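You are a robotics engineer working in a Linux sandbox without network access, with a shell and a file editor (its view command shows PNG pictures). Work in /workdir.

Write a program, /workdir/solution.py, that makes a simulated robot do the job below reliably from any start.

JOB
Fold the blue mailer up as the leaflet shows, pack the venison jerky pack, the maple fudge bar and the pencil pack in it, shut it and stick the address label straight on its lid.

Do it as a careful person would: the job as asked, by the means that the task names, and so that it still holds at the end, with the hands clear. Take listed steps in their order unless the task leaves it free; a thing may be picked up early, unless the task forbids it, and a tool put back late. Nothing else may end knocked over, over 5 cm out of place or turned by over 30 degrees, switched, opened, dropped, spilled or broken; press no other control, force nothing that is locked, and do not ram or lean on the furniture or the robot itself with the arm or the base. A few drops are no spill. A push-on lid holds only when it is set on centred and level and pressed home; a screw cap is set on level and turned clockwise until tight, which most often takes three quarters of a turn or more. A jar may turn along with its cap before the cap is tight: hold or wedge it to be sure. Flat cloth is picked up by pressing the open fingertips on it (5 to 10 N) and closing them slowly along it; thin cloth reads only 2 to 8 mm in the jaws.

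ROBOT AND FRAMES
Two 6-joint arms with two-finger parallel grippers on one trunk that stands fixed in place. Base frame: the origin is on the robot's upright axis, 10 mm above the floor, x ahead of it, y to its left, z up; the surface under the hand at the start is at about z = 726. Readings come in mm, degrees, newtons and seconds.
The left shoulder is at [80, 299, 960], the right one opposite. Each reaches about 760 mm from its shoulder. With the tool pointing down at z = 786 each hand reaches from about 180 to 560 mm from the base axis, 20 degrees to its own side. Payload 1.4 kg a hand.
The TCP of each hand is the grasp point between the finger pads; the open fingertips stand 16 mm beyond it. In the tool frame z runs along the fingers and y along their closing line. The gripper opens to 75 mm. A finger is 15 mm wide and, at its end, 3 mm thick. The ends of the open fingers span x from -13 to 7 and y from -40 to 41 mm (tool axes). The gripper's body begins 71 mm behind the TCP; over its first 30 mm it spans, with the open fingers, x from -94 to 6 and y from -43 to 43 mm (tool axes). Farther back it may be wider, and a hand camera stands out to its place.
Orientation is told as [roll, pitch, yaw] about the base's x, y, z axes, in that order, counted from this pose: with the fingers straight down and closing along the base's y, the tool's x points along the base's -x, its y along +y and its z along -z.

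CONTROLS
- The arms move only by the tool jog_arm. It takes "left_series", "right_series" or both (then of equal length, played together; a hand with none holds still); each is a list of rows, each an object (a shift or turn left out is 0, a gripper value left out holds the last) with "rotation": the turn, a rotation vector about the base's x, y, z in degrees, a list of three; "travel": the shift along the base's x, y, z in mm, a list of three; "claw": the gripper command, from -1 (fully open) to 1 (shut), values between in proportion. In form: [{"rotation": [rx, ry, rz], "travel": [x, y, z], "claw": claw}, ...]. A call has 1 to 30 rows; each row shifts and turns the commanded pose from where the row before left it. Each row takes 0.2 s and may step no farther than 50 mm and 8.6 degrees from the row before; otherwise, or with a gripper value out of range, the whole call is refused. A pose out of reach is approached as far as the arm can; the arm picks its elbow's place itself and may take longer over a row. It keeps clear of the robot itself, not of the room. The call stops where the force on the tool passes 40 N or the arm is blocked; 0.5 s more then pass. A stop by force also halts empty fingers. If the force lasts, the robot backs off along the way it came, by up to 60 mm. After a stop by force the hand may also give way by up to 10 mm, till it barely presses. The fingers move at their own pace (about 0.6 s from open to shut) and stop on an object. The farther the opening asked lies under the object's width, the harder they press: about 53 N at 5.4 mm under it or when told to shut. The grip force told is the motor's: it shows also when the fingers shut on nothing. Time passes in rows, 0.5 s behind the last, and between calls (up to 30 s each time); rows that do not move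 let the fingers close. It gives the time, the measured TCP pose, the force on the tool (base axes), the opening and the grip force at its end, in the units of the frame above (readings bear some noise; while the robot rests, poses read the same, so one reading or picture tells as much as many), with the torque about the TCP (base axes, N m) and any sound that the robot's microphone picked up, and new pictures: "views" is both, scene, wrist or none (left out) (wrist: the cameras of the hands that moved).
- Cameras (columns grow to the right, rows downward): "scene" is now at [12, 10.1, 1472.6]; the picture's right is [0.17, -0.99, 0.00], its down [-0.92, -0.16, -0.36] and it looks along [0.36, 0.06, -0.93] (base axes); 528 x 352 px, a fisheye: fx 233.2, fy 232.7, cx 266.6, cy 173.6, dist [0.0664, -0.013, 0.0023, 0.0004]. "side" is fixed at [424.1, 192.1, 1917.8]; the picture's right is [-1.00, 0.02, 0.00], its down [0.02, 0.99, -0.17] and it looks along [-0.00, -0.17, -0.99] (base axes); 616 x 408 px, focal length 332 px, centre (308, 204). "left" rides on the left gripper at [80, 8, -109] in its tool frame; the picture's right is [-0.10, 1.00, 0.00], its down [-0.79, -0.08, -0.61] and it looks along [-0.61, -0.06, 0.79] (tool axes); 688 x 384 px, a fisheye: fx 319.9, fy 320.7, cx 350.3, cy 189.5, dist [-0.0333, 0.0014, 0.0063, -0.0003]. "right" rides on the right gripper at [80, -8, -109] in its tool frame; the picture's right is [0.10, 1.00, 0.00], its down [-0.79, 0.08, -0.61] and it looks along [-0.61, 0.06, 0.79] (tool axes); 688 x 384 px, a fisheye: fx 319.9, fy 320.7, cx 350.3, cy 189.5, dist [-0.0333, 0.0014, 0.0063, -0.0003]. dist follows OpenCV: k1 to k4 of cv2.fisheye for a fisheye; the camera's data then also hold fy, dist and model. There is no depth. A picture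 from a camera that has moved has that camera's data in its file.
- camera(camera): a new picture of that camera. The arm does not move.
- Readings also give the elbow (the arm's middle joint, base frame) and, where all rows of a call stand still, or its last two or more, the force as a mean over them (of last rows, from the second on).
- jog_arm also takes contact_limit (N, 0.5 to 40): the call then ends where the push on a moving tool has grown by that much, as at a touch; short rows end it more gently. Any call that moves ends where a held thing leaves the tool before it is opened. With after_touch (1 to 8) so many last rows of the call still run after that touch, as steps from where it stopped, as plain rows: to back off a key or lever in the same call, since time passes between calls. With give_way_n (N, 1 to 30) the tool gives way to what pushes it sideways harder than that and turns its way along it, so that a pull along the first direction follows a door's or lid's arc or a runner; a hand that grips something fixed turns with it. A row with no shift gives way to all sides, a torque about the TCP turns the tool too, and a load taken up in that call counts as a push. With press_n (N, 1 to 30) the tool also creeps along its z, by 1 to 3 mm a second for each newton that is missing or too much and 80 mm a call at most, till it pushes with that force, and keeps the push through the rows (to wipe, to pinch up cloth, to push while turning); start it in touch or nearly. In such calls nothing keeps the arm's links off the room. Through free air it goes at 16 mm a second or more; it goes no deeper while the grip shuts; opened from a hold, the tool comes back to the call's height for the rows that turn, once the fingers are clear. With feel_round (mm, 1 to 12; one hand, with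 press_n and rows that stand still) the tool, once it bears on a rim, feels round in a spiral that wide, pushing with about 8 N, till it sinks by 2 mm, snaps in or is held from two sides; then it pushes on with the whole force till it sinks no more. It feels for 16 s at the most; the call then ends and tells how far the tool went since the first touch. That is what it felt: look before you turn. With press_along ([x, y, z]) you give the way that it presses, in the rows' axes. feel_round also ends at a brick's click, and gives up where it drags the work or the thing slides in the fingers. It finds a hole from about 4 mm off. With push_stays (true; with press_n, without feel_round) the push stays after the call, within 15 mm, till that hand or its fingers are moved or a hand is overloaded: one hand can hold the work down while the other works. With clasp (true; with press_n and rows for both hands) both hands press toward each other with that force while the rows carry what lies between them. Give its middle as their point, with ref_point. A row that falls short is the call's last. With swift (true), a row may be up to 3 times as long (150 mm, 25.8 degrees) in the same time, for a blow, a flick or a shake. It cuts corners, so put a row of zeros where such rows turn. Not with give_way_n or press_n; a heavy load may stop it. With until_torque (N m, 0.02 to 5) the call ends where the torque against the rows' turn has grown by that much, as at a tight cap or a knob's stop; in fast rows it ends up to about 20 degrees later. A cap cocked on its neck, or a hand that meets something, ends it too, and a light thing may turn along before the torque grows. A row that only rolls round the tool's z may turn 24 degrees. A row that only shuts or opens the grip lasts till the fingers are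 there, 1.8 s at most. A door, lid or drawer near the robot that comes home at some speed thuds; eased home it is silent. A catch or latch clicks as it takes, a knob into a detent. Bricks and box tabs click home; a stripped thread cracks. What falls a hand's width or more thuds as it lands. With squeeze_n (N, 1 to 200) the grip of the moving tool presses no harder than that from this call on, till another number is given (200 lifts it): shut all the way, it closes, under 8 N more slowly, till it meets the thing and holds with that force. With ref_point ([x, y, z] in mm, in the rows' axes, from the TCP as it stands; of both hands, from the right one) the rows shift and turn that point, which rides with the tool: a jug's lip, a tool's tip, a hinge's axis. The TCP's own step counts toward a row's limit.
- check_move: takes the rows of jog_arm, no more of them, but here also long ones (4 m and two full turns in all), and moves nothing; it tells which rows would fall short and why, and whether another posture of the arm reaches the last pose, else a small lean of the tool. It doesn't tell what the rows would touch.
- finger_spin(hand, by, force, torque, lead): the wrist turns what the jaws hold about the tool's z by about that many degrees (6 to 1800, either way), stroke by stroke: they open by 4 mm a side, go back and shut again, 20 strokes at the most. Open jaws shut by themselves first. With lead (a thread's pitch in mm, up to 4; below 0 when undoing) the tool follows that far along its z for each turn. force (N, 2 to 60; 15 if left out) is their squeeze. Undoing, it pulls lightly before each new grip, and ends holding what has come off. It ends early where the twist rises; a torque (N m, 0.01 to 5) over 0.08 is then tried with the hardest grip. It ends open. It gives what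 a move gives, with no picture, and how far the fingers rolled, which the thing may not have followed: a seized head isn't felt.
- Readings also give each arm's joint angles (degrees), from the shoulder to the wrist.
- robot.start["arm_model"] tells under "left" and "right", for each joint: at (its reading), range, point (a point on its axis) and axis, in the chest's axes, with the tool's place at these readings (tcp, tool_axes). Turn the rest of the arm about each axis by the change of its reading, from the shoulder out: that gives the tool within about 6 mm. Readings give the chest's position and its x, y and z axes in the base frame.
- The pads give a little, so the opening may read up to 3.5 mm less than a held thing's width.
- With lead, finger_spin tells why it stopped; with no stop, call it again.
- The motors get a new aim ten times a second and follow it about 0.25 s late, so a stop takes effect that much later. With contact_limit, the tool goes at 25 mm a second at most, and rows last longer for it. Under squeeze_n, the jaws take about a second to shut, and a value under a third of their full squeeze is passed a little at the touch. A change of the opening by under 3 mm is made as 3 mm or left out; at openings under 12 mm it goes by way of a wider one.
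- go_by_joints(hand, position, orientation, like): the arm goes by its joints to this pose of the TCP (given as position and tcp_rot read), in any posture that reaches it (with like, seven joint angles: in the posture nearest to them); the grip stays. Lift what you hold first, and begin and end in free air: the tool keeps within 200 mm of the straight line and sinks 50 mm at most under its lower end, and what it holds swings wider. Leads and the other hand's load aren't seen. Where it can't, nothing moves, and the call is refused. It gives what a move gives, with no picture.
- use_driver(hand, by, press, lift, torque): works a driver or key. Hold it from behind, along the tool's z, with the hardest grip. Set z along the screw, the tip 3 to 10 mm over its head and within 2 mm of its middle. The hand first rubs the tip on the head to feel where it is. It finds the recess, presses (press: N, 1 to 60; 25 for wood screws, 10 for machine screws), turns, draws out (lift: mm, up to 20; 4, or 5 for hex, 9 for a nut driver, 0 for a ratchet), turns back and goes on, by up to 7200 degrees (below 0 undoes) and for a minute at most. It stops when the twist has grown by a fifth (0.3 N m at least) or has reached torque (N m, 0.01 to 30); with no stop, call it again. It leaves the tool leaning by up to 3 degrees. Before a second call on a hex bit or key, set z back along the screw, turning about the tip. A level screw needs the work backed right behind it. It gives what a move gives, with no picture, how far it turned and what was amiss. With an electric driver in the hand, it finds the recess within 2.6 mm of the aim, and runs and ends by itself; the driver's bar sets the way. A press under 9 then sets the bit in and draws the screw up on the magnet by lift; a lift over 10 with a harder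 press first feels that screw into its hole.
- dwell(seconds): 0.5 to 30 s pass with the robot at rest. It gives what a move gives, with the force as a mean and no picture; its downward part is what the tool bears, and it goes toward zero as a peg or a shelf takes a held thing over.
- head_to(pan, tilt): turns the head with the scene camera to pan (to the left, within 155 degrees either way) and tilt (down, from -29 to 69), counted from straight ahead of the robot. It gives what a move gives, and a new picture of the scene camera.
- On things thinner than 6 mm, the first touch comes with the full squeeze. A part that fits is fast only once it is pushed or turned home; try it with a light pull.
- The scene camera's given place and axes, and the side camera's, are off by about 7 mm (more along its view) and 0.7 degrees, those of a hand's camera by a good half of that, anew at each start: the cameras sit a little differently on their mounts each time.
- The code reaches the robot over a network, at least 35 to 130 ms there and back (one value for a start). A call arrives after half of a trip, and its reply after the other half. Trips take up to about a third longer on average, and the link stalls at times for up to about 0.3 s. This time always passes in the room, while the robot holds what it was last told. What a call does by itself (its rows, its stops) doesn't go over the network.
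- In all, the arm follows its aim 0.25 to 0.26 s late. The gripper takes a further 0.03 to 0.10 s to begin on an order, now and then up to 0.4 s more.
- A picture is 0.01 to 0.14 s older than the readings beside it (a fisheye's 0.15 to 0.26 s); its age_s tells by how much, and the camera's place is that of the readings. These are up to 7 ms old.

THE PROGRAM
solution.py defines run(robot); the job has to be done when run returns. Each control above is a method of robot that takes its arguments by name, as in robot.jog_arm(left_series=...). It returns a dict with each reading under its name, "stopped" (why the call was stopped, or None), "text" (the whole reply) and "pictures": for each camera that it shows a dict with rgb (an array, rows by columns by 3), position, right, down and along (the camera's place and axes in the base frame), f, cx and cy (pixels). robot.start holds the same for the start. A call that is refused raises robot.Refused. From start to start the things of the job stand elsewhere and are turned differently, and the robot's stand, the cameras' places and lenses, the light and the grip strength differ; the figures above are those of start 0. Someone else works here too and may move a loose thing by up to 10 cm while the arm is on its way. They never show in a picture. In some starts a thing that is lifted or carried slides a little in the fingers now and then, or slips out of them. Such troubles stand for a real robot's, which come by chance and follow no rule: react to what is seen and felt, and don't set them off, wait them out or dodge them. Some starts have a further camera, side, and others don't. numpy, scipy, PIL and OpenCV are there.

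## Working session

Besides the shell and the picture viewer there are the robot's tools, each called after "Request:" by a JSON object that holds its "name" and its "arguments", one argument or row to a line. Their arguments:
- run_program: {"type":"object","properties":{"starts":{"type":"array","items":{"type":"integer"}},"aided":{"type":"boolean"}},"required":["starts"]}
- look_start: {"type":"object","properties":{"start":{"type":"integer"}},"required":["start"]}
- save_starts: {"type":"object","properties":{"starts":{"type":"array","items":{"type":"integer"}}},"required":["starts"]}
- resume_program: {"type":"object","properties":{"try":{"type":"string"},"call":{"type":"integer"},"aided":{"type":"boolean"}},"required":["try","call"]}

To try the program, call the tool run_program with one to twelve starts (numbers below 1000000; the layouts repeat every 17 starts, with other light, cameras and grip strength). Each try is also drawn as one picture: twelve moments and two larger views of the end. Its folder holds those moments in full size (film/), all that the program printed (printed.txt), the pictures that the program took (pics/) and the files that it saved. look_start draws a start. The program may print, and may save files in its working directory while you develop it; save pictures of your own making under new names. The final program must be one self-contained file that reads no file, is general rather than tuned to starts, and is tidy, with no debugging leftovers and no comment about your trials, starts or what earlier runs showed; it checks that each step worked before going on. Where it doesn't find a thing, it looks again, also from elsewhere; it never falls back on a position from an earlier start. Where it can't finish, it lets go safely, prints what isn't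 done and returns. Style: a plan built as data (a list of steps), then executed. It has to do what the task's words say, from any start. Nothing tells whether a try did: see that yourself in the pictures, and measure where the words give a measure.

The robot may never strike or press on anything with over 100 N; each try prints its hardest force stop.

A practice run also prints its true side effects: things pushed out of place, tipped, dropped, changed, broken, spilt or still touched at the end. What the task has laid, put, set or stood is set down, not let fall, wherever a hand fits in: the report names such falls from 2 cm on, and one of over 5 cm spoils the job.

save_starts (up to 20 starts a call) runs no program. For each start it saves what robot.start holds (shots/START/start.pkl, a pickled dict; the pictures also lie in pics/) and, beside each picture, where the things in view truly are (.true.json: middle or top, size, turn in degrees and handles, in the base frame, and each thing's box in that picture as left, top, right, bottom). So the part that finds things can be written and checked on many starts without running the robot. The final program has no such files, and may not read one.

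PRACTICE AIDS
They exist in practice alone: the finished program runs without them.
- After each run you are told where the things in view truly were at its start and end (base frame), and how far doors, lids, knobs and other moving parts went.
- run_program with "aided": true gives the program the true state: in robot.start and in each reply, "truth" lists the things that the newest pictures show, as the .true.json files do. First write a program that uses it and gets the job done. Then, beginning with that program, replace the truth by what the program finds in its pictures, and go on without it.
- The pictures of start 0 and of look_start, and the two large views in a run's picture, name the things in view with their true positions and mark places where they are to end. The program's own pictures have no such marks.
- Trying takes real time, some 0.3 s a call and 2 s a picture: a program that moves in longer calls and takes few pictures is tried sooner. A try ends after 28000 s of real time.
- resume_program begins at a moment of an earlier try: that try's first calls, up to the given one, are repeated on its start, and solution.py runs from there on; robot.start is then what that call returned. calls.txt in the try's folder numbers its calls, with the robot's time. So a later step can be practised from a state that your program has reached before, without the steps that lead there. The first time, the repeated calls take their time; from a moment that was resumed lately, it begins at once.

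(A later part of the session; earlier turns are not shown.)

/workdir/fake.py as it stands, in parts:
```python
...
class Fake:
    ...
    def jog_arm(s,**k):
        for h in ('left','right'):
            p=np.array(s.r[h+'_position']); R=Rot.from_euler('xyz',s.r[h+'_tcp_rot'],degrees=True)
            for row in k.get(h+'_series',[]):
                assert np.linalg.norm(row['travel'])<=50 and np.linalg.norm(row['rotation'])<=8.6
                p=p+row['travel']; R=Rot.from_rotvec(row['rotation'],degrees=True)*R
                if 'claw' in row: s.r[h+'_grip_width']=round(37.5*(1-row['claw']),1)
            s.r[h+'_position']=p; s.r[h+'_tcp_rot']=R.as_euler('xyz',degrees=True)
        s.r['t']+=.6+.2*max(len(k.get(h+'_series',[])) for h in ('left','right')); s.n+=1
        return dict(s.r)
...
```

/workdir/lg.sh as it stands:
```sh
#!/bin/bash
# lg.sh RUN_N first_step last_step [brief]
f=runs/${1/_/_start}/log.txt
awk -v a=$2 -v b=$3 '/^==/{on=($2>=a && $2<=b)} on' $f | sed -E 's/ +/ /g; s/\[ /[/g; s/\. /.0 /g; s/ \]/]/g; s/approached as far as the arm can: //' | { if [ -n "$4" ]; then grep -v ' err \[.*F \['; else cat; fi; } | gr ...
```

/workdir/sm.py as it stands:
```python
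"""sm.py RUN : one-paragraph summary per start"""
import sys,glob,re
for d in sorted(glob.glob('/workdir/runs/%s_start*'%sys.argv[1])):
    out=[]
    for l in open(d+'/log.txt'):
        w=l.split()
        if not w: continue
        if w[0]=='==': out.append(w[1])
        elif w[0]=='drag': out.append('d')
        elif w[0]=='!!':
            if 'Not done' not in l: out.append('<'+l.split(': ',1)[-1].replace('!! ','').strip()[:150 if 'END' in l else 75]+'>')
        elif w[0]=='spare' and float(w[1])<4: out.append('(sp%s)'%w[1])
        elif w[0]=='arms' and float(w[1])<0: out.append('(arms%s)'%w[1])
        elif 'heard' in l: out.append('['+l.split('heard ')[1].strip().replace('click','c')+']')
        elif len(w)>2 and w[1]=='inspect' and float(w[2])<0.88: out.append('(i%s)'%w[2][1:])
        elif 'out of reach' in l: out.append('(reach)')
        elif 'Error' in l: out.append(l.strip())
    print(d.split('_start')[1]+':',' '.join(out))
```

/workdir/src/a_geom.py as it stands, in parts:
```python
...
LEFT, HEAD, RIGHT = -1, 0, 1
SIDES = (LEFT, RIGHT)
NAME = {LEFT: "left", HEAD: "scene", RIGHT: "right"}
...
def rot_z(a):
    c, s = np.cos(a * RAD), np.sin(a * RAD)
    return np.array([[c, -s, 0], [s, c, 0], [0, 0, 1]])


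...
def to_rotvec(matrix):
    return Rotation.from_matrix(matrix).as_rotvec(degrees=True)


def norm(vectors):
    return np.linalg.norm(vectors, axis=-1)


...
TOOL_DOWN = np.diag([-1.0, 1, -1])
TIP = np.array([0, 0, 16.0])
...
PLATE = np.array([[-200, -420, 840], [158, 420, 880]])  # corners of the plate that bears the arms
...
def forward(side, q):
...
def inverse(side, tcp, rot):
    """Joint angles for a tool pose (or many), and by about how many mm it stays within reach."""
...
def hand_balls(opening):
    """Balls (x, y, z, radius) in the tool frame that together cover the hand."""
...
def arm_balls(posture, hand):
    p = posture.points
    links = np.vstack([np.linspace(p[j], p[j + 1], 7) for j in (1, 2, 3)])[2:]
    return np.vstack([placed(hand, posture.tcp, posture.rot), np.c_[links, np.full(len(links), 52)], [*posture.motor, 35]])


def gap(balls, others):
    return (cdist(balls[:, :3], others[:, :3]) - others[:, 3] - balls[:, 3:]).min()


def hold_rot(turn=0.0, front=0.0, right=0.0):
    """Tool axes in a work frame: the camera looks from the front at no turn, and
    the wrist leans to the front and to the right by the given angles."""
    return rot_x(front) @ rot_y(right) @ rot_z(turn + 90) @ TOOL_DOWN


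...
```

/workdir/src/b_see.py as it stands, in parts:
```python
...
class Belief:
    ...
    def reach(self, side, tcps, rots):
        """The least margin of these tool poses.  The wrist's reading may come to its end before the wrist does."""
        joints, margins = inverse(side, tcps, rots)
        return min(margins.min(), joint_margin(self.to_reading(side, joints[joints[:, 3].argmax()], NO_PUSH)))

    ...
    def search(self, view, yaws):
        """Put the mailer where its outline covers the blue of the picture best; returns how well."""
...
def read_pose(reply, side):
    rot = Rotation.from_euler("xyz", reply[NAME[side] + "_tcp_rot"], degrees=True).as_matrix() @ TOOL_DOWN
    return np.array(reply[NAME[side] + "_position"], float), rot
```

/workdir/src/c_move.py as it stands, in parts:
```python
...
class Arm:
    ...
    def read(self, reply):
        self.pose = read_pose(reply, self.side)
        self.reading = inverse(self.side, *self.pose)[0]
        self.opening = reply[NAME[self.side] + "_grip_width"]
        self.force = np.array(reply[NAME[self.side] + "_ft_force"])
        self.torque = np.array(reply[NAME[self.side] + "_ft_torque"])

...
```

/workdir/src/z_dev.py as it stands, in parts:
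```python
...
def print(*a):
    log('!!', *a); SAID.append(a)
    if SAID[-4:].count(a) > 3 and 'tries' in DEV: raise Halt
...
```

Request:
{"name": "run_program", "arguments": {
  "starts": [17,18,19,25,29,30,31,33],
  "aided": true
}}

```text
start 17: the program ran to its end; ended at 990 s after 512 calls; force stops 0; side effects: none; picture: runs/078_start17/film.png
truly, at the start (base frame, mm): blue mailer middle [344.0, 66.0, 732.0], turned -126.0 degrees; venison jerky pack middle [338.0, 408.0, 742.0], turned -72.0 degrees; blue mailer inside top [347.0, 64.0, 733.0], turned -126.0 degrees; maple fudge bar middle [415.0, 430.0, 742.0], turned -74.0 degrees; pencil pack middle [492.0, 452.0, 742.0], turned -76.0 degrees; address label middle [300.0, -380.0, 805.0], turned -94.0 degrees; blue mailer right outer wall middle [265.0, -43.0, 732.0], turned to -0.0 degrees (shut 90.0, open 0.0); blue mailer right wall top middle [241.0, -76.0, 732.0], turned to 0.0 degrees (shut 90.0, open 0.0); blue mailer right front ear middle [196.0, 23.0, 732.0], turned to -0.0 degrees (shut 90.0, open 0.0); blue mailer right inner wall middle [218.0, -107.0, 732.0], turned to 0.0 degrees (shut 90.0, open 0.0); blue mailer right back ear middle [349.0, -87.0, 732.0], turned to 0.0 degrees (shut 90.0, open 0.0); blue mailer front wall middle [266.0, 122.0, 732.0], turned to 0.0 degrees (shut 90.0, open 0.0); blue mailer back wall middle [421.0, 10.0, 732.0], turned to -0.0 degrees (shut 90.0, open 0.0); blue mailer right lid wing middle [430.0, -137.0, 732.0], turned to 0.0 degrees (shut 90.0, open 0.0); blue mailer lid middle [497.0, -44.0, 732.0], turned to -0.0 degrees (shut 90.0, open 0.0); blue mailer left front ear middle [338.0, 220.0, 732.0], turned to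 -0.0 degrees (shut 90.0, open 0.0)
truly, at the end (base frame, mm): blue mailer middle [422.0, -36.0, 732.0], turned -78.0 degrees; venison jerky pack middle [431.0, -33.0, 741.0], turned 102.0 degrees; maple fudge bar middle [430.0, -34.0, 757.0], turned 102.0 degrees; pencil pack middle [429.0, -33.0, 773.0], turned 102.0 degrees; address label middle [300.0, -380.0, 805.0], turned -94.0 degrees; label feeder middle [340.0, -383.0, 768.0], turned -94.0 degrees; blue mailer left wall top middle [403.0, 57.0, 804.0], turned to 93.7 degrees (shut 90.0, open 0.0); blue mailer left outer wall middle [402.0, 60.0, 768.0], turned to 89.6 degrees (shut 90.0, open 0.0); blue mailer left back ear middle [434.0, 63.0, 766.0], turned to 89.5 degrees (shut 90.0, open 0.0); blue mailer left lid wing middle [406.0, 50.0, 775.0], turned to 89.2 degrees (shut 90.0, open 0.0); blue mailer left inner wall middle [404.0, 53.0, 768.0], turned to 85.8 degrees (shut 90.0, open 0.0); blue mailer left front ear middle [371.0, 50.0, 767.0], turned to 89.5 degrees (shut 90.0, open 0.0); treat tray middle [417.0, 431.0, 735.0], turned -74.0 degrees; blue mailer lid middle [423.0, -36.0, 802.0], turned to 91.5 degrees (shut 90.0, open 0.0); blue mailer back wall middle [480.0, -24.0, 768.0], turned to 90.8 degrees (shut 90.0, open 0.0); blue mailer tuck flap middle [367.0, -48.0, 767.0], turned to 88.2 degrees (shut 90.0, open 0.0)
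truly, parts that move: blue mailer right outer wall turns from 90 (shut) to 0 (open) degrees: -0 at the start, -0 to 90.3 on the way, 89.6 at the end; blue mailer right wall top turns from 90 (shut) to 0 (open) degrees: 0 at the start, 0 to 99.2 on the way, 91.6 at the end; blue mailer right front ear turns from 90 (shut) to 0 (open) degrees: -0 at the start, -74.3 to 143.4 on the way, 89.5 at the end; blue mailer right inner wall turns from 90 (shut) to 0 (open) degrees: 0 at the start, 0 to 101.8 on the way, 87.8 at the end; blue mailer right back ear turns from 90 (shut) to 0 (open) degrees: 0 at the start, 0 to 148.8 on the way, 89.5 at the end; blue mailer front wall turns from 90 (shut) to 0 (open) degrees: 0 at the start, 0 to 160.2 on the way, 89.3 at the end; blue mailer back wall turns from 90 (shut) to 0 (open) degrees: -0 at the start, -0 to 92.3 on the way, 90.8 at the end; blue mailer right lid wing turns from 90 (shut) to 0 (open) degrees: 0 at the start, -0.8 to 93 on the way, 89.2 at the end

start 18: the program ran to its end; ended at 126 s after 81 calls; force stops 0; side effects: none; picture: runs/078_start18/film.png
truly, at the start (base frame, mm): blue mailer middle [377.0, -14.0, 742.0], turned -138.0 degrees; venison jerky pack middle [362.0, 382.0, 753.0], turned -142.0 degrees; blue mailer inside top [380.0, -17.0, 744.0], turned -138.0 degrees; maple fudge bar middle [410.0, 317.0, 753.0], turned -144.0 degrees; pencil pack middle [457.0, 253.0, 753.0], turned -146.0 degrees; address label middle [345.0, -442.0, 816.0], turned -89.0 degrees; blue mailer left front ear middle [404.0, 137.0, 742.0], turned to -0.0 degrees (shut 90.0, open 0.0); treat tray middle [410.0, 317.0, 745.0], turned -144.0 degrees; blue mailer right outer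 wall middle [277.0, -105.0, 742.0], turned to -0.0 degrees (shut 90.0, open 0.0); blue mailer right wall top middle [248.0, -132.0, 742.0], turned to 0.0 degrees (shut 90.0, open 0.0); blue mailer right front ear middle [224.0, -26.0, 742.0], turned to -0.0 degrees (shut 90.0, open 0.0); blue mailer right inner wall middle [219.0, -158.0, 742.0], turned to 0.0 degrees (shut 90.0, open 0.0); blue mailer front wall middle [313.0, 56.0, 742.0], turned to 0.0 degrees (shut 90.0, open 0.0); blue mailer right back ear middle [351.0, -166.0, 742.0], turned to 0.0 degrees (shut 90.0, open 0.0); blue mailer left outer wall middle [477.0, 76.0, 742.0], turned to -0.0 degrees (shut 90.0, open 0.0); blue mailer left wall top middle [507.0, 103.0, 742.0], turned to 0.0 degrees (shut 90.0, open 0.0)
truly, at the end (base frame, mm): blue mailer middle [375.0, -12.0, 743.0], turned -138.0 degrees; venison jerky pack middle [362.0, 382.0, 753.0], turned -142.0 degrees; blue mailer inside top [378.0, -15.0, 744.0], turned -138.0 degrees; maple fudge bar middle [410.0, 317.0, 753.0], turned -144.0 degrees; pencil pack middle [457.0, 253.0, 753.0], turned -146.0 degrees; address label middle [345.0, -442.0, 816.0], turned -89.0 degrees; blue mailer front wall middle [312.0, 57.0, 752.0], turned to 15.5 degrees (shut 90.0, open 0.0); blue mailer right front ear middle [223.0, -25.0, 752.0], turned to 0.0 degrees (shut 90.0, open 0.0); blue mailer right outer wall middle [275.0, -103.0, 743.0], turned to 0.0 degrees (shut 90.0, open 0.0); blue mailer right wall top middle [245.0, -129.0, 743.0], turned to -0.0 degrees (shut 90.0, open 0.0); blue mailer left front ear middle [403.0, 138.0, 752.0], turned to 0.0 degrees (shut 90.0, open 0.0); blue mailer right inner wall middle [216.0, -156.0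, 743.0], turned to -0.0 degrees (shut 90.0, open 0.0); blue mailer back wall middle [439.0, -84.0, 743.0], turned to -0.0 degrees (shut 90.0, open 0.0); blue mailer right back ear middle [348.0, -164.0, 743.0], turned to 0.0 degrees (shut 90.0, open 0.0); blue mailer left outer wall middle [476.0, 78.0, 743.0], turned to 0.0 degrees (shut 90.0, open 0.0); treat tray middle [410.0, 317.0, 745.0], turned -144.0 degrees
truly, parts that move: blue mailer left front ear turns from 90 (shut) to 0 (open) degrees: -0 at the start, -0 to -0 on the way, 0 at the end; blue mailer right outer wall turns from 90 (shut) to 0 (open) degrees: -0 at the start, -0 to -0 on the way, 0 at the end; blue mailer right wall top turns from 90 (shut) to 0 (open) degrees: 0 at the start, 0 to 0 on the way, -0 at the end; blue mailer right front ear turns from 90 (shut) to 0 (open) degrees: -0 at the start, -0 to -0 on the way, 0 at the end; blue mailer right inner wall turns from 90 (shut) to 0 (open) degrees: 0 at the start, 0 to 0 on the way, -0 at the end; blue mailer front wall turns from 90 (shut) to 0 (open) degrees: 0 at the start, 0 to 37.8 on the way, 15.5 at the end; blue mailer right back ear turns from 90 (shut) to 0 (open) degrees: 0 at the start, 0 to 0 on the way, 0 at the end; blue mailer left outer wall turns from 90 (shut) to 0 (open) degrees: -0 at the start, -0 to -0 on the way, 0 at the end

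start 19: the program ran to its end; ended at 1019 s after 517 calls; force stops 0; side effects: none; picture: runs/078_start19/film.png
truly, at the start (base frame, mm): blue mailer middle [453.0, -109.0, 734.0], turned -42.0 degrees; venison jerky pack middle [606.0, 253.0, 745.0], turned 99.0 degrees; blue mailer inside top [456.0, -106.0, 736.0], turned -42.0 degrees; maple fudge bar middle [527.0, 243.0, 745.0], turned 97.0 degrees; pencil pack middle [448.0, 234.0, 745.0], turned 95.0 degrees; address label middle [404.0, -452.0, 808.0], turned -102.0 degrees; blue mailer left front ear middle [300.0, -96.0, 734.0], turned to -0.0 degrees (shut 90.0, open 0.0); blue mailer front wall middle [389.0, -179.0, 734.0], turned to 0.0 degrees (shut 90.0, open 0.0); blue mailer left outer wall middle [354.0, -17.0, 734.0], turned to -0.0 degrees (shut 90.0, open 0.0); blue mailer left wall top middle [324.0, 10.0, 734.0], turned to 0.0 degrees (shut 90.0, open 0.0); blue mailer left inner wall middle [295.0, 36.0, 734.0], turned to 0.0 degrees (shut 90.0, open 0.0); blue mailer right front ear middle [479.0, -260.0, 734.0], turned to -0.0 degrees (shut 90.0, open 0.0); blue mailer left back ear middle [427.0, 43.0, 734.0], turned to 0.0 degrees (shut 90.0, open 0.0); blue mailer back wall middle [518.0, -38.0, 734.0], turned to -0.0 degrees (shut 90.0, open 0.0); blue mailer right outer wall middle [553.0, -200.0, 734.0], turned to -0.0 degrees (shut 90.0, open 0.0); blue mailer right wall top middle [582.0, -227.0, 734.0], turned to 0.0 degrees (shut 90.0, open 0.0)
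truly, at the end (base frame, mm): blue mailer middle [414.0, -43.0, 734.0], turned -81.0 degrees; venison jerky pack middle [425.0, -40.0, 744.0], turned 99.0 degrees; blue mailer inside top [418.0, -43.0, 736.0], turned -81.0 degrees; maple fudge bar middle [422.0, -36.0, 760.0], turned -81.0 degrees; pencil pack middle [422.0, -37.0, 776.0], turned -81.0 degrees; address label middle [414.0, -68.0, 807.0], turned -82.0 degrees; blue mailer left wall top middle [399.0, 51.0, 807.0], turned to 91.4 degrees (shut 90.0, open 0.0); label feeder middle [444.0, -460.0, 770.0], turned -102.0 degrees; blue mailer right wall top middle [430.0, -137.0, 807.0], turned to 90.2 degrees (shut 90.0, open 0.0); blue mailer left outer wall middle [398.0, 54.0, 771.0], turned to 89.6 degrees (shut 90.0, open 0.0); blue mailer right front ear middle [397.0, -143.0, 770.0], turned to 89.5 degrees (shut 90.0, open 0.0); blue mailer left lid wing middle [402.0, 43.0, 778.0], turned to 89.2 degrees (shut 90.0, open 0.0); blue mailer left back ear middle [430.0, 56.0, 769.0], turned to 89.5 degrees (shut 90.0, open 0.0); blue mailer left inner wall middle [400.0, 47.0, 771.0], turned to 88.0 degrees (shut 90.0, open 0.0); blue mailer right outer wall middle [430.0, -141.0, 771.0], turned to 89.6 degrees (shut 90.0, open 0.0); treat tray middle [532.0, 251.0, 737.0], turned 95.0 degrees
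truly, parts that move: blue mailer left front ear turns from 90 (shut) to 0 (open) degrees: -0 at the start, -72.1 to 143.2 on the way, 89.5 at the end; blue mailer front wall turns from 90 (shut) to 0 (open) degrees: 0 at the start, 0 to 159.5 on the way, 89.3 at the end; blue mailer left outer wall turns from 90 (shut) to 0 (open) degrees: -0 at the start, -0 to 90.3 on the way, 89.6 at the end; blue mailer left wall top turns from 90 (shut) to 0 (open) degrees: 0 at the start, 0 to 94.1 on the way, 91.4 at the end; blue mailer left inner wall turns from 90 (shut) to 0 (open) degrees: 0 at the start, -0.1 to 108.3 on the way, 88 at the end; blue mailer right front ear turns from 90 (shut) to 0 (open) degrees: -0 at the start, -72.1 to 143.5 on the way, 89.5 at the end; blue mailer left back ear turns from 90 (shut) to 0 (open) degrees: 0 at the start, 0 to 150.4 on the way, 89.5 at the end; blue mailer back wall turns from 90 (shut) to 0 (open) degrees: -0 at the start, -0 to 92.3 on the way, 91 at the end

start 25: the program ran to its end; ended at 1111 s after 552 calls; force stops 0; side effects: none; picture: runs/078_start25/film.png
truly, at the start (base frame, mm): blue mailer middle [438.0, -55.0, 742.0], turned -113.0 degrees; venison jerky pack middle [423.0, 403.0, 752.0], turned 164.0 degrees; blue mailer inside top [442.0, -56.0, 743.0], turned -113.0 degrees; maple fudge bar middle [398.0, 327.0, 752.0], turned 162.0 degrees; pencil pack middle [373.0, 250.0, 752.0], turned 160.0 degrees; address label middle [449.0, -411.0, 815.0], turned -120.0 degrees; label feeder middle [484.0, -431.0, 778.0], turned -120.0 degrees; treat tray middle [398.0, 327.0, 745.0], turned 162.0 degrees; blue mailer right inner wall middle [354.0, -251.0, 742.0], turned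 to 0.0 degrees (shut 90.0, open 0.0); blue mailer left front ear middle [399.0, 94.0, 742.0], turned to -0.0 degrees (shut 90.0, open 0.0); blue mailer right wall top middle [369.0, -215.0, 742.0], turned to 0.0 degrees (shut 90.0, open 0.0); blue mailer left inner wall middle [522.0, 142.0, 742.0], turned to 0.0 degrees (shut 90.0, open 0.0); blue mailer left wall top middle [507.0, 106.0, 742.0], turned to 0.0 degrees (shut 90.0, open 0.0); blue mailer left outer wall middle [491.0, 70.0, 742.0], turned to -0.0 degrees (shut 90.0, open 0.0); blue mailer right outer wall middle [385.0, -179.0, 742.0], turned to -0.0 degrees (shut 90.0, open 0.0); blue mailer front wall middle [351.0, -17.0, 742.0], turned to 0.0 degrees (shut 90.0, open 0.0)
truly, at the end (base frame, mm): blue mailer middle [425.0, -40.0, 742.0], turned -93.0 degrees; venison jerky pack middle [433.0, -41.0, 751.0], turned 87.0 degrees; blue mailer inside top [429.0, -41.0, 743.0], turned -93.0 degrees; maple fudge bar middle [431.0, -40.0, 767.0], turned 86.0 degrees; pencil pack middle [433.0, -41.0, 783.0], turned 86.0 degrees; address label middle [419.0, -60.0, 814.0], turned -93.0 degrees; treat tray middle [398.0, 328.0, 745.0], turned 162.0 degrees; label feeder middle [484.0, -431.0, 778.0], turned -120.0 degrees; blue mailer right wall top middle [420.0, -135.0, 815.0], turned to 90.7 degrees (shut 90.0, open 0.0); blue mailer left wall top middle [430.0, 55.0, 815.0], turned to 89.3 degrees (shut 90.0, open 0.0); blue mailer right outer wall middle [420.0, -139.0, 778.0], turned to 89.6 degrees (shut 90.0, open 0.0); blue mailer right front ear middle [387.0, -134.0, 777.0], turned to 89.5 degrees (shut 90.0, open 0.0); blue mailer left front ear middle [397.0, 56.0, 777.0], turned to 89.5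 degrees (shut 90.0, open 0.0); blue mailer right lid wing middle [422.0, -128.0, 785.0], turned to 89.2 degrees (shut 90.0, open 0.0); blue mailer left outer wall middle [430.0, 58.0, 778.0], turned to 89.6 degrees (shut 90.0, open 0.0); blue mailer right inner wall middle [420.0, -132.0, 779.0], turned to 88.7 degrees (shut 90.0, open 0.0)
truly, parts that move: blue mailer right inner wall turns from 90 (shut) to 0 (open) degrees: 0 at the start, -0.1 to 100.8 on the way, 88.7 at the end; blue mailer left front ear turns from 90 (shut) to 0 (open) degrees: -0 at the start, -69.1 to 143.5 on the way, 89.5 at the end; blue mailer right wall top turns from 90 (shut) to 0 (open) degrees: 0 at the start, 0 to 99 on the way, 90.7 at the end; blue mailer left inner wall turns from 90 (shut) to 0 (open) degrees: 0 at the start, 0 to 109.8 on the way, 90.1 at the end; blue mailer left wall top turns from 90 (shut) to 0 (open) degrees: 0 at the start, 0 to 94.8 on the way, 89.3 at the end; blue mailer left outer wall turns from 90 (shut) to 0 (open) degrees: -0 at the start, -0 to 90.3 on the way, 89.6 at the end; blue mailer right outer wall turns from 90 (shut) to 0 (open) degrees: -0 at the start, -0.6 to 90.3 on the way, 89.6 at the end; blue mailer front wall turns from 90 (shut) to 0 (open) degrees: 0 at the start, 0 to 158.5 on the way, 89.3 at the end

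start 29: the program ran to its end; ended at 602 s after 376 calls; force stops 0; side effects: camp box is still touched; picture: runs/078_start29/film.png
truly, at the start (base frame, mm): blue mailer middle [262.0, -180.0, 730.0], turned -84.0 degrees; venison jerky pack middle [415.0, 198.0, 740.0], turned -14.0 degrees; blue mailer inside top [266.0, -179.0, 731.0], turned -84.0 degrees; maple fudge bar middle [437.0, 275.0, 740.0], turned -16.0 degrees; pencil pack middle [460.0, 352.0, 740.0], turned -18.0 degrees; address label middle [295.0, -488.0, 804.0], turned -96.0 degrees; blue mailer back wall middle [357.0, -169.0, 730.0], turned to -0.0 degrees (shut 90.0, open 0.0); blue mailer right back ear middle [369.0, -290.0, 730.0], turned to 0.0 degrees (shut 90.0, open 0.0); blue mailer lid middle [450.0, -158.0, 730.0], turned to -0.0 degrees (shut 90.0, open 0.0); blue mailer right outer wall middle [277.0, -314.0, 730.0], turned to -0.0 degrees (shut 90.0, open 0.0); blue mailer left inner wall middle [238.0, 33.0, 730.0], turned to 0.0 degrees (shut 90.0, open 0.0); blue mailer right lid wing middle [463.0, -272.0, 730.0], turned to 0.0 degrees (shut 90.0, open 0.0); blue mailer left wall top middle [242.0, -6.0, 730.0], turned to 0.0 degrees (shut 90.0, open 0.0); blue mailer right wall top middle [281.0, -353.0, 730.0], turned to 0.0 degrees (shut 90.0, open 0.0); blue mailer left back ear middle [342.0, -48.0, 730.0], turned to 0.0 degrees (shut 90.0, open 0.0); blue mailer front wall middle [167.0, -190.0, 730.0], turned to 0.0 degrees (shut 90.0, open 0.0)
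truly, at the end (base frame, mm): blue mailer middle [294.0, -125.0, 730.0], turned -59.0 degrees; venison jerky pack middle [415.0, 198.0, 740.0], turned -14.0 degrees; blue mailer inside top [298.0, -123.0, 731.0], turned -59.0 degrees; maple fudge bar middle [437.0, 275.0, 740.0], turned -16.0 degrees; pencil pack middle [460.0, 352.0, 740.0], turned -18.0 degrees; address label middle [295.0, -488.0, 804.0], turned -96.0 degrees; blue mailer back wall middle [376.0, -75.0, 730.0], turned to 0.0 degrees (shut 90.0, open 0.0); blue mailer right front ear middle [277.0, -277.0, 738.0], turned to 0.0 degrees (shut 90.0, open 0.0); blue mailer left back ear middle [313.0, 28.0, 730.0], turned to 0.0 degrees (shut 90.0, open 0.0); blue mailer front wall middle [214.0, -173.0, 739.0], turned to 13.9 degrees (shut 90.0, open 0.0); blue mailer left outer wall middle [225.0, -9.0, 730.0], turned to 0.0 degrees (shut 90.0, open 0.0); blue mailer left wall top middle [204.0, 25.0, 730.0], turned to 0.1 degrees (shut 90.0, open 0.0); blue mailer right outer wall middle [364.0, -240.0, 730.0], turned to -0.0 degrees (shut 90.0, open 0.0); blue mailer lid middle [457.0, -27.0, 730.0], turned to -0.0 degrees (shut 90.0, open 0.0); blue mailer left front ear middle [152.0, -69.0, 738.0], turned to 0.0 degrees (shut 90.0, open 0.0); blue mailer right wall top middle [384.0, -275.0, 730.0], turned to 0.1 degrees (shut 90.0, open 0.0)
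truly, parts that move: blue mailer back wall turns from 90 (shut) to 0 (open) degrees: -0 at the start, -0 to -0 on the way, 0 at the end; blue mailer right back ear turns from 90 (shut) to 0 (open) degrees: 0 at the start, 0 to 0 on the way, 0 at the end; blue mailer lid turns from 90 (shut) to 0 (open) degrees: -0 at the start, -0 to -0 on the way, -0 at the end; blue mailer right outer wall turns from 90 (shut) to 0 (open) degrees: -0 at the start, -0 to -0 on the way, -0 at the end; blue mailer left inner wall turns from 90 (shut) to 0 (open) degrees: 0 at the start, 0 to 0 on the way, 0 at the end; blue mailer right lid wing turns from 90 (shut) to 0 (open) degrees: 0 at the start, 0 to 0 on the way, 0 at the end; blue mailer left wall top turns from 90 (shut) to 0 (open) degrees: 0 at the start, 0 to 0.1 on the way, 0.1 at the end; blue mailer right wall top turns from 90 (shut) to 0 (open) degrees: 0 at the start, 0 to 0.1 on the way, 0.1 at the end

start 30: the program ran to its end; ended at 893 s after 470 calls; force stops 0; side effects: none; picture: runs/078_start30/film.png
truly, at the start (base frame, mm): blue mailer middle [439.0, -124.0, 743.0], turned -108.0 degrees; venison jerky pack middle [594.0, 281.0, 753.0], turned 102.0 degrees; blue mailer inside top [443.0, -125.0, 744.0], turned -108.0 degrees; maple fudge bar middle [515.0, 267.0, 753.0], turned 100.0 degrees; pencil pack middle [436.0, 253.0, 753.0], turned 98.0 degrees; address label middle [438.0, -474.0, 816.0], turned -105.0 degrees; blue mailer front wall middle [348.0, -94.0, 743.0], turned to 0.0 degrees (shut 90.0, open 0.0); blue mailer right front ear middle [312.0, -210.0, 743.0], turned to -0.0 degrees (shut 90.0, open 0.0); blue mailer right outer wall middle [397.0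, -252.0, 743.0], turned to -0.0 degrees (shut 90.0, open 0.0); blue mailer right wall top middle [384.0, -290.0, 743.0], turned to 0.0 degrees (shut 90.0, open 0.0); blue mailer left front ear middle [387.0, 21.0, 743.0], turned to -0.0 degrees (shut 90.0, open 0.0); blue mailer right inner wall middle [372.0, -327.0, 743.0], turned to 0.0 degrees (shut 90.0, open 0.0); blue mailer right back ear middle [490.0, -268.0, 743.0], turned to 0.0 degrees (shut 90.0, open 0.0); blue mailer back wall middle [530.0, -154.0, 743.0], turned to -0.0 degrees (shut 90.0, open 0.0); blue mailer left outer wall middle [481.0, 5.0, 743.0], turned to -0.0 degrees (shut 90.0, open 0.0); blue mailer left wall top middle [493.0, 42.0, 743.0], turned to 0.0 degrees (shut 90.0, open 0.0)
truly, at the end (base frame, mm): blue mailer middle [419.0, -30.0, 743.0], turned -91.0 degrees; venison jerky pack middle [427.0, -29.0, 752.0], turned 89.0 degrees; blue mailer inside top [423.0, -30.0, 744.0], turned -91.0 degrees; maple fudge bar middle [426.0, -30.0, 768.0], turned -91.0 degrees; pencil pack middle [427.0, -30.0, 784.0], turned -91.0 degrees; address label middle [417.0, -56.0, 815.0], turned -92.0 degrees; blue mailer left wall top middle [420.0, 65.0, 816.0], turned to 83.7 degrees (shut 90.0, open 0.0); blue mailer right wall top middle [418.0, -125.0, 816.0], turned to 91.7 degrees (shut 90.0, open 0.0); treat tray middle [515.0, 267.0, 746.0], turned 100.0 degrees; blue mailer left outer wall middle [420.0, 68.0, 779.0], turned to 89.7 degrees (shut 90.0, open 0.0); blue mailer left front ear middle [387.0, 65.0, 778.0], turned to 89.5 degrees (shut 90.0, open 0.0); blue mailer left lid wing middle [422.0, 57.0, 786.0], turned to 89.2 degrees (shut 90.0, open 0.0); blue mailer left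 inner wall middle [420.0, 61.0, 780.0], turned to 95.7 degrees (shut 90.0, open 0.0); blue mailer right outer wall middle [418.0, -129.0, 779.0], turned to 89.6 degrees (shut 90.0, open 0.0); blue mailer right front ear middle [385.0, -125.0, 778.0], turned to 89.5 degrees (shut 90.0, open 0.0); blue mailer left back ear middle [452.0, 65.0, 777.0], turned to 89.5 degrees (shut 90.0, open 0.0)
truly, parts that move: blue mailer front wall turns from 90 (shut) to 0 (open) degrees: 0 at the start, 0 to 140.8 on the way, 89.3 at the end; blue mailer right front ear turns from 90 (shut) to 0 (open) degrees: -0 at the start, -11.9 to 143.4 on the way, 89.5 at the end; blue mailer right outer wall turns from 90 (shut) to 0 (open) degrees: -0 at the start, -0.4 to 90.3 on the way, 89.6 at the end; blue mailer right wall top turns from 90 (shut) to 0 (open) degrees: 0 at the start, 0 to 99 on the way, 91.7 at the end; blue mailer left front ear turns from 90 (shut) to 0 (open) degrees: -0 at the start, -11.9 to 143.8 on the way, 89.5 at the end; blue mailer right inner wall turns from 90 (shut) to 0 (open) degrees: 0 at the start, 0 to 102.2 on the way, 87.7 at the end; blue mailer right back ear turns from 90 (shut) to 0 (open) degrees: 0 at the start, 0 to 143.3 on the way, 89.5 at the end; blue mailer back wall turns from 90 (shut) to 0 (open) degrees: -0 at the start, -0 to 92.3 on the way, 90.9 at the end

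start 31: the program ran to its end; ended at 919 s after 477 calls; force stops 0; side effects: none; picture: runs/078_start31/film.png
truly, at the start (base frame, mm): blue mailer middle [354.0, -22.0, 739.0], turned -56.0 degrees; venison jerky pack middle [442.0, 288.0, 749.0], turned 19.0 degrees; blue mailer inside top [357.0, -20.0, 740.0], turned -56.0 degrees; maple fudge bar middle [419.0, 365.0, 749.0], turned 17.0 degrees; pencil pack middle [396.0, 442.0, 749.0], turned 15.0 degrees; address label middle [332.0, -450.0, 813.0], turned -92.0 degrees; blue mailer front wall middle [274.0, -75.0, 739.0], turned to 0.0 degrees (shut 90.0, open 0.0); blue mailer left inner wall middle [235.0, 156.0, 739.0], turned to 0.0 degrees (shut 90.0, open 0.0); blue mailer left wall top middle [256.0, 123.0, 739.0], turned to 0.0 degrees (shut 90.0, open 0.0); blue mailer left outer wall middle [279.0, 90.0, 739.0], turned to -0.0 degrees (shut 90.0, open 0.0); blue mailer left back ear middle [364.0, 131.0, 739.0], turned to 0.0 degrees (shut 90.0, open 0.0); blue mailer left front ear middle [208.0, 27.0, 739.0], turned to -0.0 degrees (shut 90.0, open 0.0); blue mailer right front ear middle [343.0, -175.0, 739.0], turned to -0.0 degrees (shut 90.0, open 0.0); blue mailer left lid wing middle [447.0, 178.0, 739.0], turned to 0.0 degrees (shut 90.0, open 0.0); blue mailer right outer wall middle [429.0, -134.0, 739.0], turned to -0.0 degrees (shut 90.0, open 0.0); blue mailer back wall middle [433.0, 31.0, 739.0], turned to -0.0 degrees (shut 90.0, open 0.0)
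truly, at the end (base frame, mm): blue mailer middle [415.0, -38.0, 739.0], turned -79.0 degrees; venison jerky pack middle [424.0, -33.0, 748.0], turned -80.0 degrees; blue mailer inside top [419.0, -37.0, 740.0], turned -79.0 degrees; maple fudge bar middle [425.0, -32.0, 764.0], turned -80.0 degrees; pencil pack middle [423.0, -33.0, 780.0], turned -80.0 degrees; address label middle [417.0, -63.0, 811.0], turned -79.0 degrees; label feeder middle [373.0, -451.0, 775.0], turned -92.0 degrees; blue mailer left wall top middle [397.0, 56.0, 812.0], turned to 85.6 degrees (shut 90.0, open 0.0); blue mailer right wall top middle [433.0, -131.0, 812.0], turned to 89.1 degrees (shut 90.0, open 0.0); treat tray middle [419.0, 365.0, 742.0], turned 17.0 degrees; blue mailer left outer wall middle [396.0, 59.0, 776.0], turned to 89.7 degrees (shut 90.0, open 0.0); blue mailer right front ear middle [401.0, -137.0, 774.0], turned to 89.5 degrees (shut 90.0, open 0.0); blue mailer left back ear middle [428.0, 62.0, 774.0], turned to 89.5 degrees (shut 90.0, open 0.0); blue mailer left lid wing middle [400.0, 48.0, 782.0], turned to 89.0 degrees (shut 90.0, open 0.0); blue mailer left inner wall middle [397.0, 52.0, 777.0], turned to 94.0 degrees (shut 90.0, open 0.0); blue mailer right outer wall middle [434.0, -134.0, 776.0], turned to 89.6 degrees (shut 90.0, open 0.0)
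truly, parts that move: blue mailer front wall turns from 90 (shut) to 0 (open) degrees: 0 at the start, 0 to 159.1 on the way, 89.4 at the end; blue mailer left inner wall turns from 90 (shut) to 0 (open) degrees: 0 at the start, 0 to 109.8 on the way, 94 at the end; blue mailer left wall top turns from 90 (shut) to 0 (open) degrees: 0 at the start, 0 to 88.8 on the way, 85.6 at the end; blue mailer left outer wall turns from 90 (shut) to 0 (open) degrees: -0 at the start, -0 to 90.3 on the way, 89.7 at the end; blue mailer left back ear turns from 90 (shut) to 0 (open) degrees: 0 at the start, 0 to 147.1 on the way, 89.5 at the end; blue mailer left front ear turns from 90 (shut) to 0 (open) degrees: -0 at the start, -70.8 to 143.7 on the way, 89.5 at the end; blue mailer right front ear turns from 90 (shut) to 0 (open) degrees: -0 at the start, -70.8 to 143.6 on the way, 89.5 at the end; blue mailer left lid wing turns from 90 (shut) to 0 (open) degrees: 0 at the start, -2.7 to 91.2 on the way, 89 at the end

start 33: the program ran to its end; ended at 985 s after 541 calls; force stops 0; side effects: none; picture: runs/078_start33/film.png
truly, at the start (base frame, mm): blue mailer middle [315.0, -69.0, 738.0], turned -73.0 degrees; venison jerky pack middle [536.0, 314.0, 749.0], turned 75.0 degrees; blue mailer inside top [319.0, -68.0, 740.0], turned -73.0 degrees; maple fudge bar middle [460.0, 337.0, 749.0], turned 73.0 degrees; pencil pack middle [383.0, 360.0, 749.0], turned 71.0 degrees; address label middle [352.0, -402.0, 812.0], turned -104.0 degrees; blue mailer right outer wall middle [355.0, -198.0, 738.0], turned to -0.0 degrees (shut 90.0, open 0.0); blue mailer front wall middle [224.0, -98.0, 738.0], turned to 0.0 degrees (shut 90.0, open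 0.0); blue mailer left back ear middle [369.0, 75.0, 738.0], turned to 0.0 degrees (shut 90.0, open 0.0); blue mailer right front ear middle [261.0, -213.0, 738.0], turned to -0.0 degrees (shut 90.0, open 0.0); blue mailer left inner wall middle [251.0, 135.0, 738.0], turned to 0.0 degrees (shut 90.0, open 0.0); blue mailer back wall middle [406.0, -41.0, 738.0], turned to -0.0 degrees (shut 90.0, open 0.0); blue mailer left wall top middle [263.0, 98.0, 738.0], turned to 0.0 degrees (shut 90.0, open 0.0); blue mailer right wall top middle [367.0, -236.0, 738.0], turned to 0.0 degrees (shut 90.0, open 0.0); blue mailer right back ear middle [441.0, -157.0, 738.0], turned to 0.0 degrees (shut 90.0, open 0.0); blue mailer left lid wing middle [462.0, 96.0, 738.0], turned to 0.0 degrees (shut 90.0, open 0.0)
truly, at the end (base frame, mm): blue mailer middle [423.0, -39.0, 738.0], turned -94.0 degrees; venison jerky pack middle [430.0, -37.0, 748.0], turned -94.0 degrees; blue mailer inside top [427.0, -39.0, 740.0], turned -94.0 degrees; maple fudge bar middle [429.0, -36.0, 764.0], turned -93.0 degrees; pencil pack middle [427.0, -38.0, 780.0], turned -94.0 degrees; address label middle [416.0, -63.0, 811.0], turned -95.0 degrees; label feeder middle [391.0, -412.0, 774.0], turned -104.0 degrees; blue mailer left wall top middle [429.0, 56.0, 811.0], turned to 90.7 degrees (shut 90.0, open 0.0); blue mailer right wall top middle [417.0, -134.0, 811.0], turned to 90.5 degrees (shut 90.0, open 0.0); treat tray middle [460.0, 337.0, 741.0], turned 73.0 degrees; blue mailer left front ear middle [397.0, 58.0, 774.0], turned to 89.5 degrees (shut 90.0, open 0.0); blue mailer left outer wall middle [430.0, 60.0, 775.0], turned to 89.6 degrees (shut 90.0, open 0.0); blue mailer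 right outer wall middle [417.0, -137.0, 775.0], turned to 89.6 degrees (shut 90.0, open 0.0); blue mailer left lid wing middle [431.0, 48.0, 782.0], turned to 89.2 degrees (shut 90.0, open 0.0); blue mailer left inner wall middle [429.0, 53.0, 775.0], turned to 88.8 degrees (shut 90.0, open 0.0); blue mailer right front ear middle [384.0, -131.0, 774.0], turned to 89.5 degrees (shut 90.0, open 0.0)
truly, parts that move: blue mailer right outer wall turns from 90 (shut) to 0 (open) degrees: -0 at the start, -0 to 90.3 on the way, 89.6 at the end; blue mailer front wall turns from 90 (shut) to 0 (open) degrees: 0 at the start, 0 to 157.1 on the way, 89.4 at the end; blue mailer left back ear turns from 90 (shut) to 0 (open) degrees: 0 at the start, 0 to 144.6 on the way, 89.5 at the end; blue mailer right front ear turns from 90 (shut) to 0 (open) degrees: -0 at the start, -64.4 to 143.4 on the way, 89.5 at the end; blue mailer left inner wall turns from 90 (shut) to 0 (open) degrees: 0 at the start, 0 to 110.6 on the way, 88.8 at the end; blue mailer back wall turns from 90 (shut) to 0 (open) degrees: -0 at the start, -0.1 to 92.3 on the way, 90.9 at the end; blue mailer left wall top turns from 90 (shut) to 0 (open) degrees: 0 at the start, 0 to 92.6 on the way, 90.7 at the end; blue mailer right wall top turns from 90 (shut) to 0 (open) degrees: 0 at the start, 0 to 99.1 on the way, 90.5 at the end
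```

```bash
cd /workdir && python3 sm.py 078
```

```text
17: 0 1 d 2 3 4 5 6 7 8 9 [c, c] 11 d [c, c] 13 14 15 16 d 17 18 19 21 d (reach) (reach) (reach) <a pose was out of reach> <settle right 469 [ 0.8 -1.2 -1.6]> 21 (reach) (reach) <a pose was out of reach> <settle right 485 [0.  2.4 0.5]> 21 (reach) (reach) <a pose was out of reach> <settle right 501 [0.1 0.8 0.7]> 21 (reach) (reach) <a pose was out of reach> <halt>
18: 0 1 (arms-21) (reach) (reach) <a pose was out of reach> (arms-21) (arms-21) (reach) (arms-21) (reach) <a pose was out of reach> (arms-21) (arms-21) (reach) (arms-21) (reach) <a pose was out of reach> (arms-21) (arms-21) (reach) (arms-21) (reach) <a pose was out of reach> <halt>
19: 0 1 d 1 2 3 4 d 5 6 7 d 8 9 d [c, c] 11 [c, c] 13 14 15 16 d 17 18 19 19 21 <END t1019 clicks 2 ven[-1, 11, 10] y0 t0 map[-5, 8, 26] y0 t0 pen[-4, 8, 42] y0 t0 add[24, -3, 73] y-1 t2>
25: 0 1 2 3 d 4 5 6 7 d 8 9 d [c, c] 9 10 11 d [c, c] (reach) <settle right 353 [-0.8  1.4  0.7]> 13 14 <something is in the left hand's way> 14 15 16 d 17 18 19 21 <END t1111 clicks 2 ven[0, 8, 9] y0 t0 map[0, 5, 25] y-1 t0 pen[0, 8, 41] y-1 t0 add[20, -4, 72] y0 t2>
29: 0 1 d d 2 d d d d (sp-2) (reach) (reach) (reach) <a pose was out of reach> <settle right 183 [ 1.5  1.4 -0.9]> 2 d d d (sp-1) (reach) (reach) (reach) (reach) <a pose was out of reach> <settle right 249 [-0.1  1.6 -2.3]> 2 d d d (sp-1) (reach) (reach) (reach) (reach) <a pose was out of reach> <settle right 315 [-0.3 -1.4 -1.1]> 2 d d d (sp-1) (reach) (reach) (reach) (reach) <a pose was out of reach> <halt>
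30: 0 1 d 2 3 4 5 6 7 d 8 9 d [c, c] 11 [c, c] 13 14 15 16 d 17 18 19 21 <END t893 clicks 2 ven[-1, 7, 9] y0 t0 map[0, 6, 25] y0 t0 pen[0, 7, 41] y0 t0 add[26, -1, 72] y-1 t2 lwt=84 liw=96>
31: 0 1 2 3 4 d 5 6 7 8 9 d [c, c] (reach) <settle left 247 [-0.7  0.2 -0.8]> 11 [c, c] 13 14 15 16 d 17 18 19 19 21 <END t919 clicks 2 ven[-3, 9, 9] y-1 t0 map[-3, 10, 25] y-1 t0 pen[-3, 8, 41] y-1 t0 add[24, -2, 72] y0 t2 lwt=86>
33: 0 1 d (reach) (reach) <a pose was out of reach> (reach) (reach) <settle right 89 [-1.9  3.3 -3.3]> 1 (reach) (reach) <a pose was out of reach> (reach) <settle right 103 [-1.7  1.  -3.2]> 1 (reach) (reach) (reach) (reach) (reach) (reach) (reach) (reach) (reach) (reach) (reach) (reach) (reach) (reach) (reach) (reach) <settle right 131 [-7.6 -2.5 -5.9]> 1 (reach) (reach) (reach) <settle right 146 [-0.   0.6  2.4]> 2 3 4 d 5 6 7 8 9 d [c, c] 11 d [c, c] 13 14 15 16 d 17 18 19 21 <END t985 clicks 2 ven[-2, 6, 10] y0 t0 map[-3, 5, 26] y1 t0 pen[-1, 3, 42] y0 t0 add[24, -5, 73] y-1 t2>
```

```bash
cd /workdir && cat > sr.py <<'E'
"""sr.py RUN: short rows with my model's view of them"""
from st import *
import re,sys
last=None
for f in sorted(glob.glob('runs/%s_start*/text*.txt'%sys.argv[1])):
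    t=open(f).read(); m=re.search(r'(\w+) hand out of reach.*?can: row (\d+) \(row \d+: (.*?); short by (.*?) mm and (.*?) d',t)
    if not m: continue
    g=lambda k:eval(re.search(k+r': (\[.*?\]|[\d.]+)',t)[1]); r={k:g(k) for h in ('left','right') for k in (h+'_position',h+'_tcp_rot',h+'_grip_width')}
    s=LEFT if m[1]=='left' else RIGHT; Q={k:inverse(k,*read_pose(r,k))[0] for k in SIDES}; H=hand_balls(round(r[m[1]+'_grip_width'])); B={k:arm_balls(forward(k,Q[k]),hand_balls(round(r[NAME[k]+'_grip_width']))) for k in SIDES}; b=B[s]; p=b[:,:3]
    be=np.maximum(PLATE[0]-p,p-PLATE[1]); d=norm(np.maximum(be,0))+np.minimum(be.max(1),0)-b[:,3]; i=d.argmin()
    key=(f[:16],m[1],m[3][:12],i,tuple(Q[s][[0,3,5]]//15))
    if key in globals().setdefault('seen',set()): continue
    seen.add(key); print(f[14:-4].replace('/text','.'),m[1][0],m[3].replace('the arm ','')[:26],m[4][:-2],m[5][:-2],np.int32(Q[s]).tolist(),str(np.int32(H[i][:3]).tolist()) if i<len(H) else 'link%d'%(i-len(H)),np.int32(p[i]).tolist(),'pl%.0f gap%.0f'%(d[i],gap(B[LEFT],B[RIGHT])))
E
python3 sr.py 078 | sed 's/, /,/g'; ./lg.sh 078_18 1 1 | head -12
```

```text
17.462 r would meet the robot's bod 13 0 [-67,23,131,56,49,7] [-1,-31,-61] [164,-426,884] pl-3 gap542
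18.071 l would meet the other arm 6 0 [15,4,105,60,69,-57] link0 [86,292,1047] pl116 gap13
25.348 r can't take that pose from  0 4 [29,25,130,-1,109,36] [82,0,-125] [254,-125,829] pl73 gap49
29.176 r would meet the robot's bod 6 0 [8,-7,155,30,64,-115] [-77,48,-61] [165,-230,881] pl-4 gap105
31.243 l can't take that pose from  0 3 [48,35,111,9,115,45] [82,0,-125] [232,7,827] pl51 gap28
33.082 r would meet the robot's bod 17 0 [47,12,137,26,90,-67] [-76,41,-90] [186,-93,885] pl9 gap195
== 1 lift the front wall's edge call 64 t97
 spare 15 lying 17
 66 peek [373.1 -10.3 739.1 -137.7] err [-3.9 3.7 -1.9 0.3] fit 0.78
 67 t102 r [57.6 -63.8 3.8] err [2.6 -2.8 1.3] F [-1.6 6.9 29.7] g 74.2
 68 blue[375, -12, 743] y-138 t0 fw=4
 68 t108 r [56.3 -62.4 4.3] err [1.3 -3.4 1.8] F [-2.4 -4.0 24.8] g 68.0
 69 blue[375, -12, 742] y-138 t0 fw=38
 69 t114 r [55.2 -60.5 3.8] err [0.2 -1.5 1.3] F [-2.1 -0.0 21.6] g 67.8
 70 blue[375, -12, 743] y-138 t0 fw=16
 70 t116 r [53.2 -65.5 53.1] err [-1.8 -0.5 0.6] F [-1.3 0.1 -2.3] g 74.8
 arms -21
 71 ['left hand out of reach, row 2 (row 2: the arm would meet the other arm; short by 6.0 mm and 0.0 degrees)']
```

```bash
cd /workdir && cp solution.py /tmp/sol_dev.py && cat src/a_geom.py > solution.py && cat >> solution.py <<'E'

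import pickle
def run(robot):
    out=[]; rng=np.random.default_rng(int(robot.start['left_position'][2]*10))
    def gbj(s,P,R): robot.go_by_joints(hand=NAME[s],position=list(map(float,P)),orientation=Rotation.from_matrix(R@TOOL_DOWN).as_euler('xyz',degrees=True).tolist())
    R0=rot_z(-90)@hold_rot(0,10)
    for s in SIDES: gbj(s,[300,-s*560,960],R0)
    for s in SIDES:
        P0=np.array([430,-s*230,950.]); gbj(s,P0,R0); key=NAME[s]+'_series'
        for jaws in (0,40,75):
            robot.jog_arm(**{key:[{'claw':1-jaws/37.5},{},{}]}); n=0
            while n<60:
                turn,front,right=rng.uniform([-110,-15,-10],[110,45,38]); y=-s*(rng.uniform(-50,300) if n%3 else rng.uniform(330,540)); z=rng.uniform(728,850); R=rot_z(-90)@hold_rot(turn,front,s*right)
                if min(inverse(s,np.array([x,y,z])-R@TIP,R)[1] for x in (240,300,400))<10: continue
                lo,hi=150,400; why=''; n+=1
                for i in range(7):
                    x=(lo+hi)/2; P=np.array([400,y,z])-R@TIP
                    t=robot.check_move(**{key:[{'travel':(P-P0).tolist(),'rotation':to_rotvec(R@R0.T).tolist()},{'travel':[x-400,0,0]}]})['text']
                    if 'short by' in t: lo=x; why=t
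                    else: hi=x
                out.append((s,jaws,(lo+hi)/2,y,z,R,why))
            pickle.dump(out,open('out.pkl','wb'))
        gbj(s,[300,-s*560,960],R0)
E
```

```text
(no output)
```

Request:
{"name": "run_program", "arguments": {
  "starts": [3],
  "aided": true
}}

```text
start 3: the program ran to its end; ended at 213 s after 2532 calls; force stops 0; side effects: none; picture: runs/079_start3/film.png
truly, at the start (base frame, mm): blue mailer middle [375.0, 26.0, 737.0], turned -102.0 degrees; venison jerky pack middle [339.0, 407.0, 747.0], turned -55.0 degrees; blue mailer inside top [379.0, 25.0, 738.0], turned -102.0 degrees; maple fudge bar middle [406.0, 450.0, 747.0], turned -57.0 degrees; pencil pack middle [473.0, 494.0, 747.0], turned -59.0 degrees; address label middle [373.0, -387.0, 810.0], turned -59.0 degrees; blue mailer front wall middle [282.0, 47.0, 737.0], turned to 0.0 degrees (shut 90.0, open 0.0); blue mailer right front ear middle [257.0, -72.0, 737.0], turned to -0.0 degrees (shut 90.0, open 0.0); blue mailer right outer wall middle [346.0, -106.0, 737.0], turned to -0.0 degrees (shut 90.0, open 0.0); blue mailer left front ear middle [309.0, 165.0, 737.0], turned to -0.0 degrees (shut 90.0, open 0.0); blue mailer right wall top middle [337.0, -144.0, 737.0], turned to 0.0 degrees (shut 90.0, open 0.0); blue mailer left outer wall middle [404.0, 158.0, 737.0], turned to -0.0 degrees (shut 90.0, open 0.0); blue mailer back wall middle [468.0, 6.0, 737.0], turned to -0.0 degrees (shut 90.0, open 0.0); blue mailer right inner wall middle [329.0, -183.0, 737.0], turned to 0.0 degrees (shut 90.0, open 0.0); blue mailer right back ear middle [441.0, -113.0, 737.0], turned to 0.0 degrees (shut 90.0, open 0.0); blue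 mailer left inner wall middle [421.0, 235.0, 737.0], turned to 0.0 degrees (shut 90.0, open 0.0)
truly, at the end (base frame, mm): blue mailer middle [375.0, 26.0, 737.0], turned -102.0 degrees; venison jerky pack middle [339.0, 407.0, 747.0], turned -55.0 degrees; blue mailer inside top [379.0, 25.0, 738.0], turned -102.0 degrees; maple fudge bar middle [406.0, 450.0, 747.0], turned -57.0 degrees; pencil pack middle [473.0, 494.0, 747.0], turned -59.0 degrees; address label middle [373.0, -387.0, 810.0], turned -59.0 degrees; treat tray middle [406.0, 450.0, 740.0], turned -57.0 degrees; label feeder middle [407.0, -365.0, 773.0], turned -59.0 degrees; blue mailer left inner wall middle [421.0, 235.0, 737.0], turned to 0.0 degrees (shut 90.0, open 0.0); blue mailer left wall top middle [413.0, 197.0, 737.0], turned to 0.0 degrees (shut 90.0, open 0.0); blue mailer left front ear middle [309.0, 165.0, 737.0], turned to -0.0 degrees (shut 90.0, open 0.0); blue mailer right inner wall middle [329.0, -183.0, 737.0], turned to 0.0 degrees (shut 90.0, open 0.0)
truly, parts that move: blue mailer front wall turns from 90 (shut) to 0 (open) degrees: 0 at the start, 0 to 0 on the way, 0 at the end; blue mailer right front ear turns from 90 (shut) to 0 (open) degrees: -0 at the start, -0 to -0 on the way, -0 at the end; blue mailer right outer wall turns from 90 (shut) to 0 (open) degrees: -0 at the start, -0 to -0 on the way, -0 at the end; blue mailer left front ear turns from 90 (shut) to 0 (open) degrees: -0 at the start, -0 to -0 on the way, -0 at the end; blue mailer right wall top turns from 90 (shut) to 0 (open) degrees: 0 at the start, 0 to 0 on the way, 0 at the end; blue mailer left outer wall turns from 90 (shut) to 0 (open) degrees: -0 at the start, -0 to -0 on the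 way, -0 at the end; blue mailer back wall turns from 90 (shut) to 0 (open) degrees: -0 at the start, -0 to -0 on the way, -0 at the end; blue mailer right inner wall turns from 90 (shut) to 0 (open) degrees: 0 at the start, 0 to 0 on the way, 0 at the end
```

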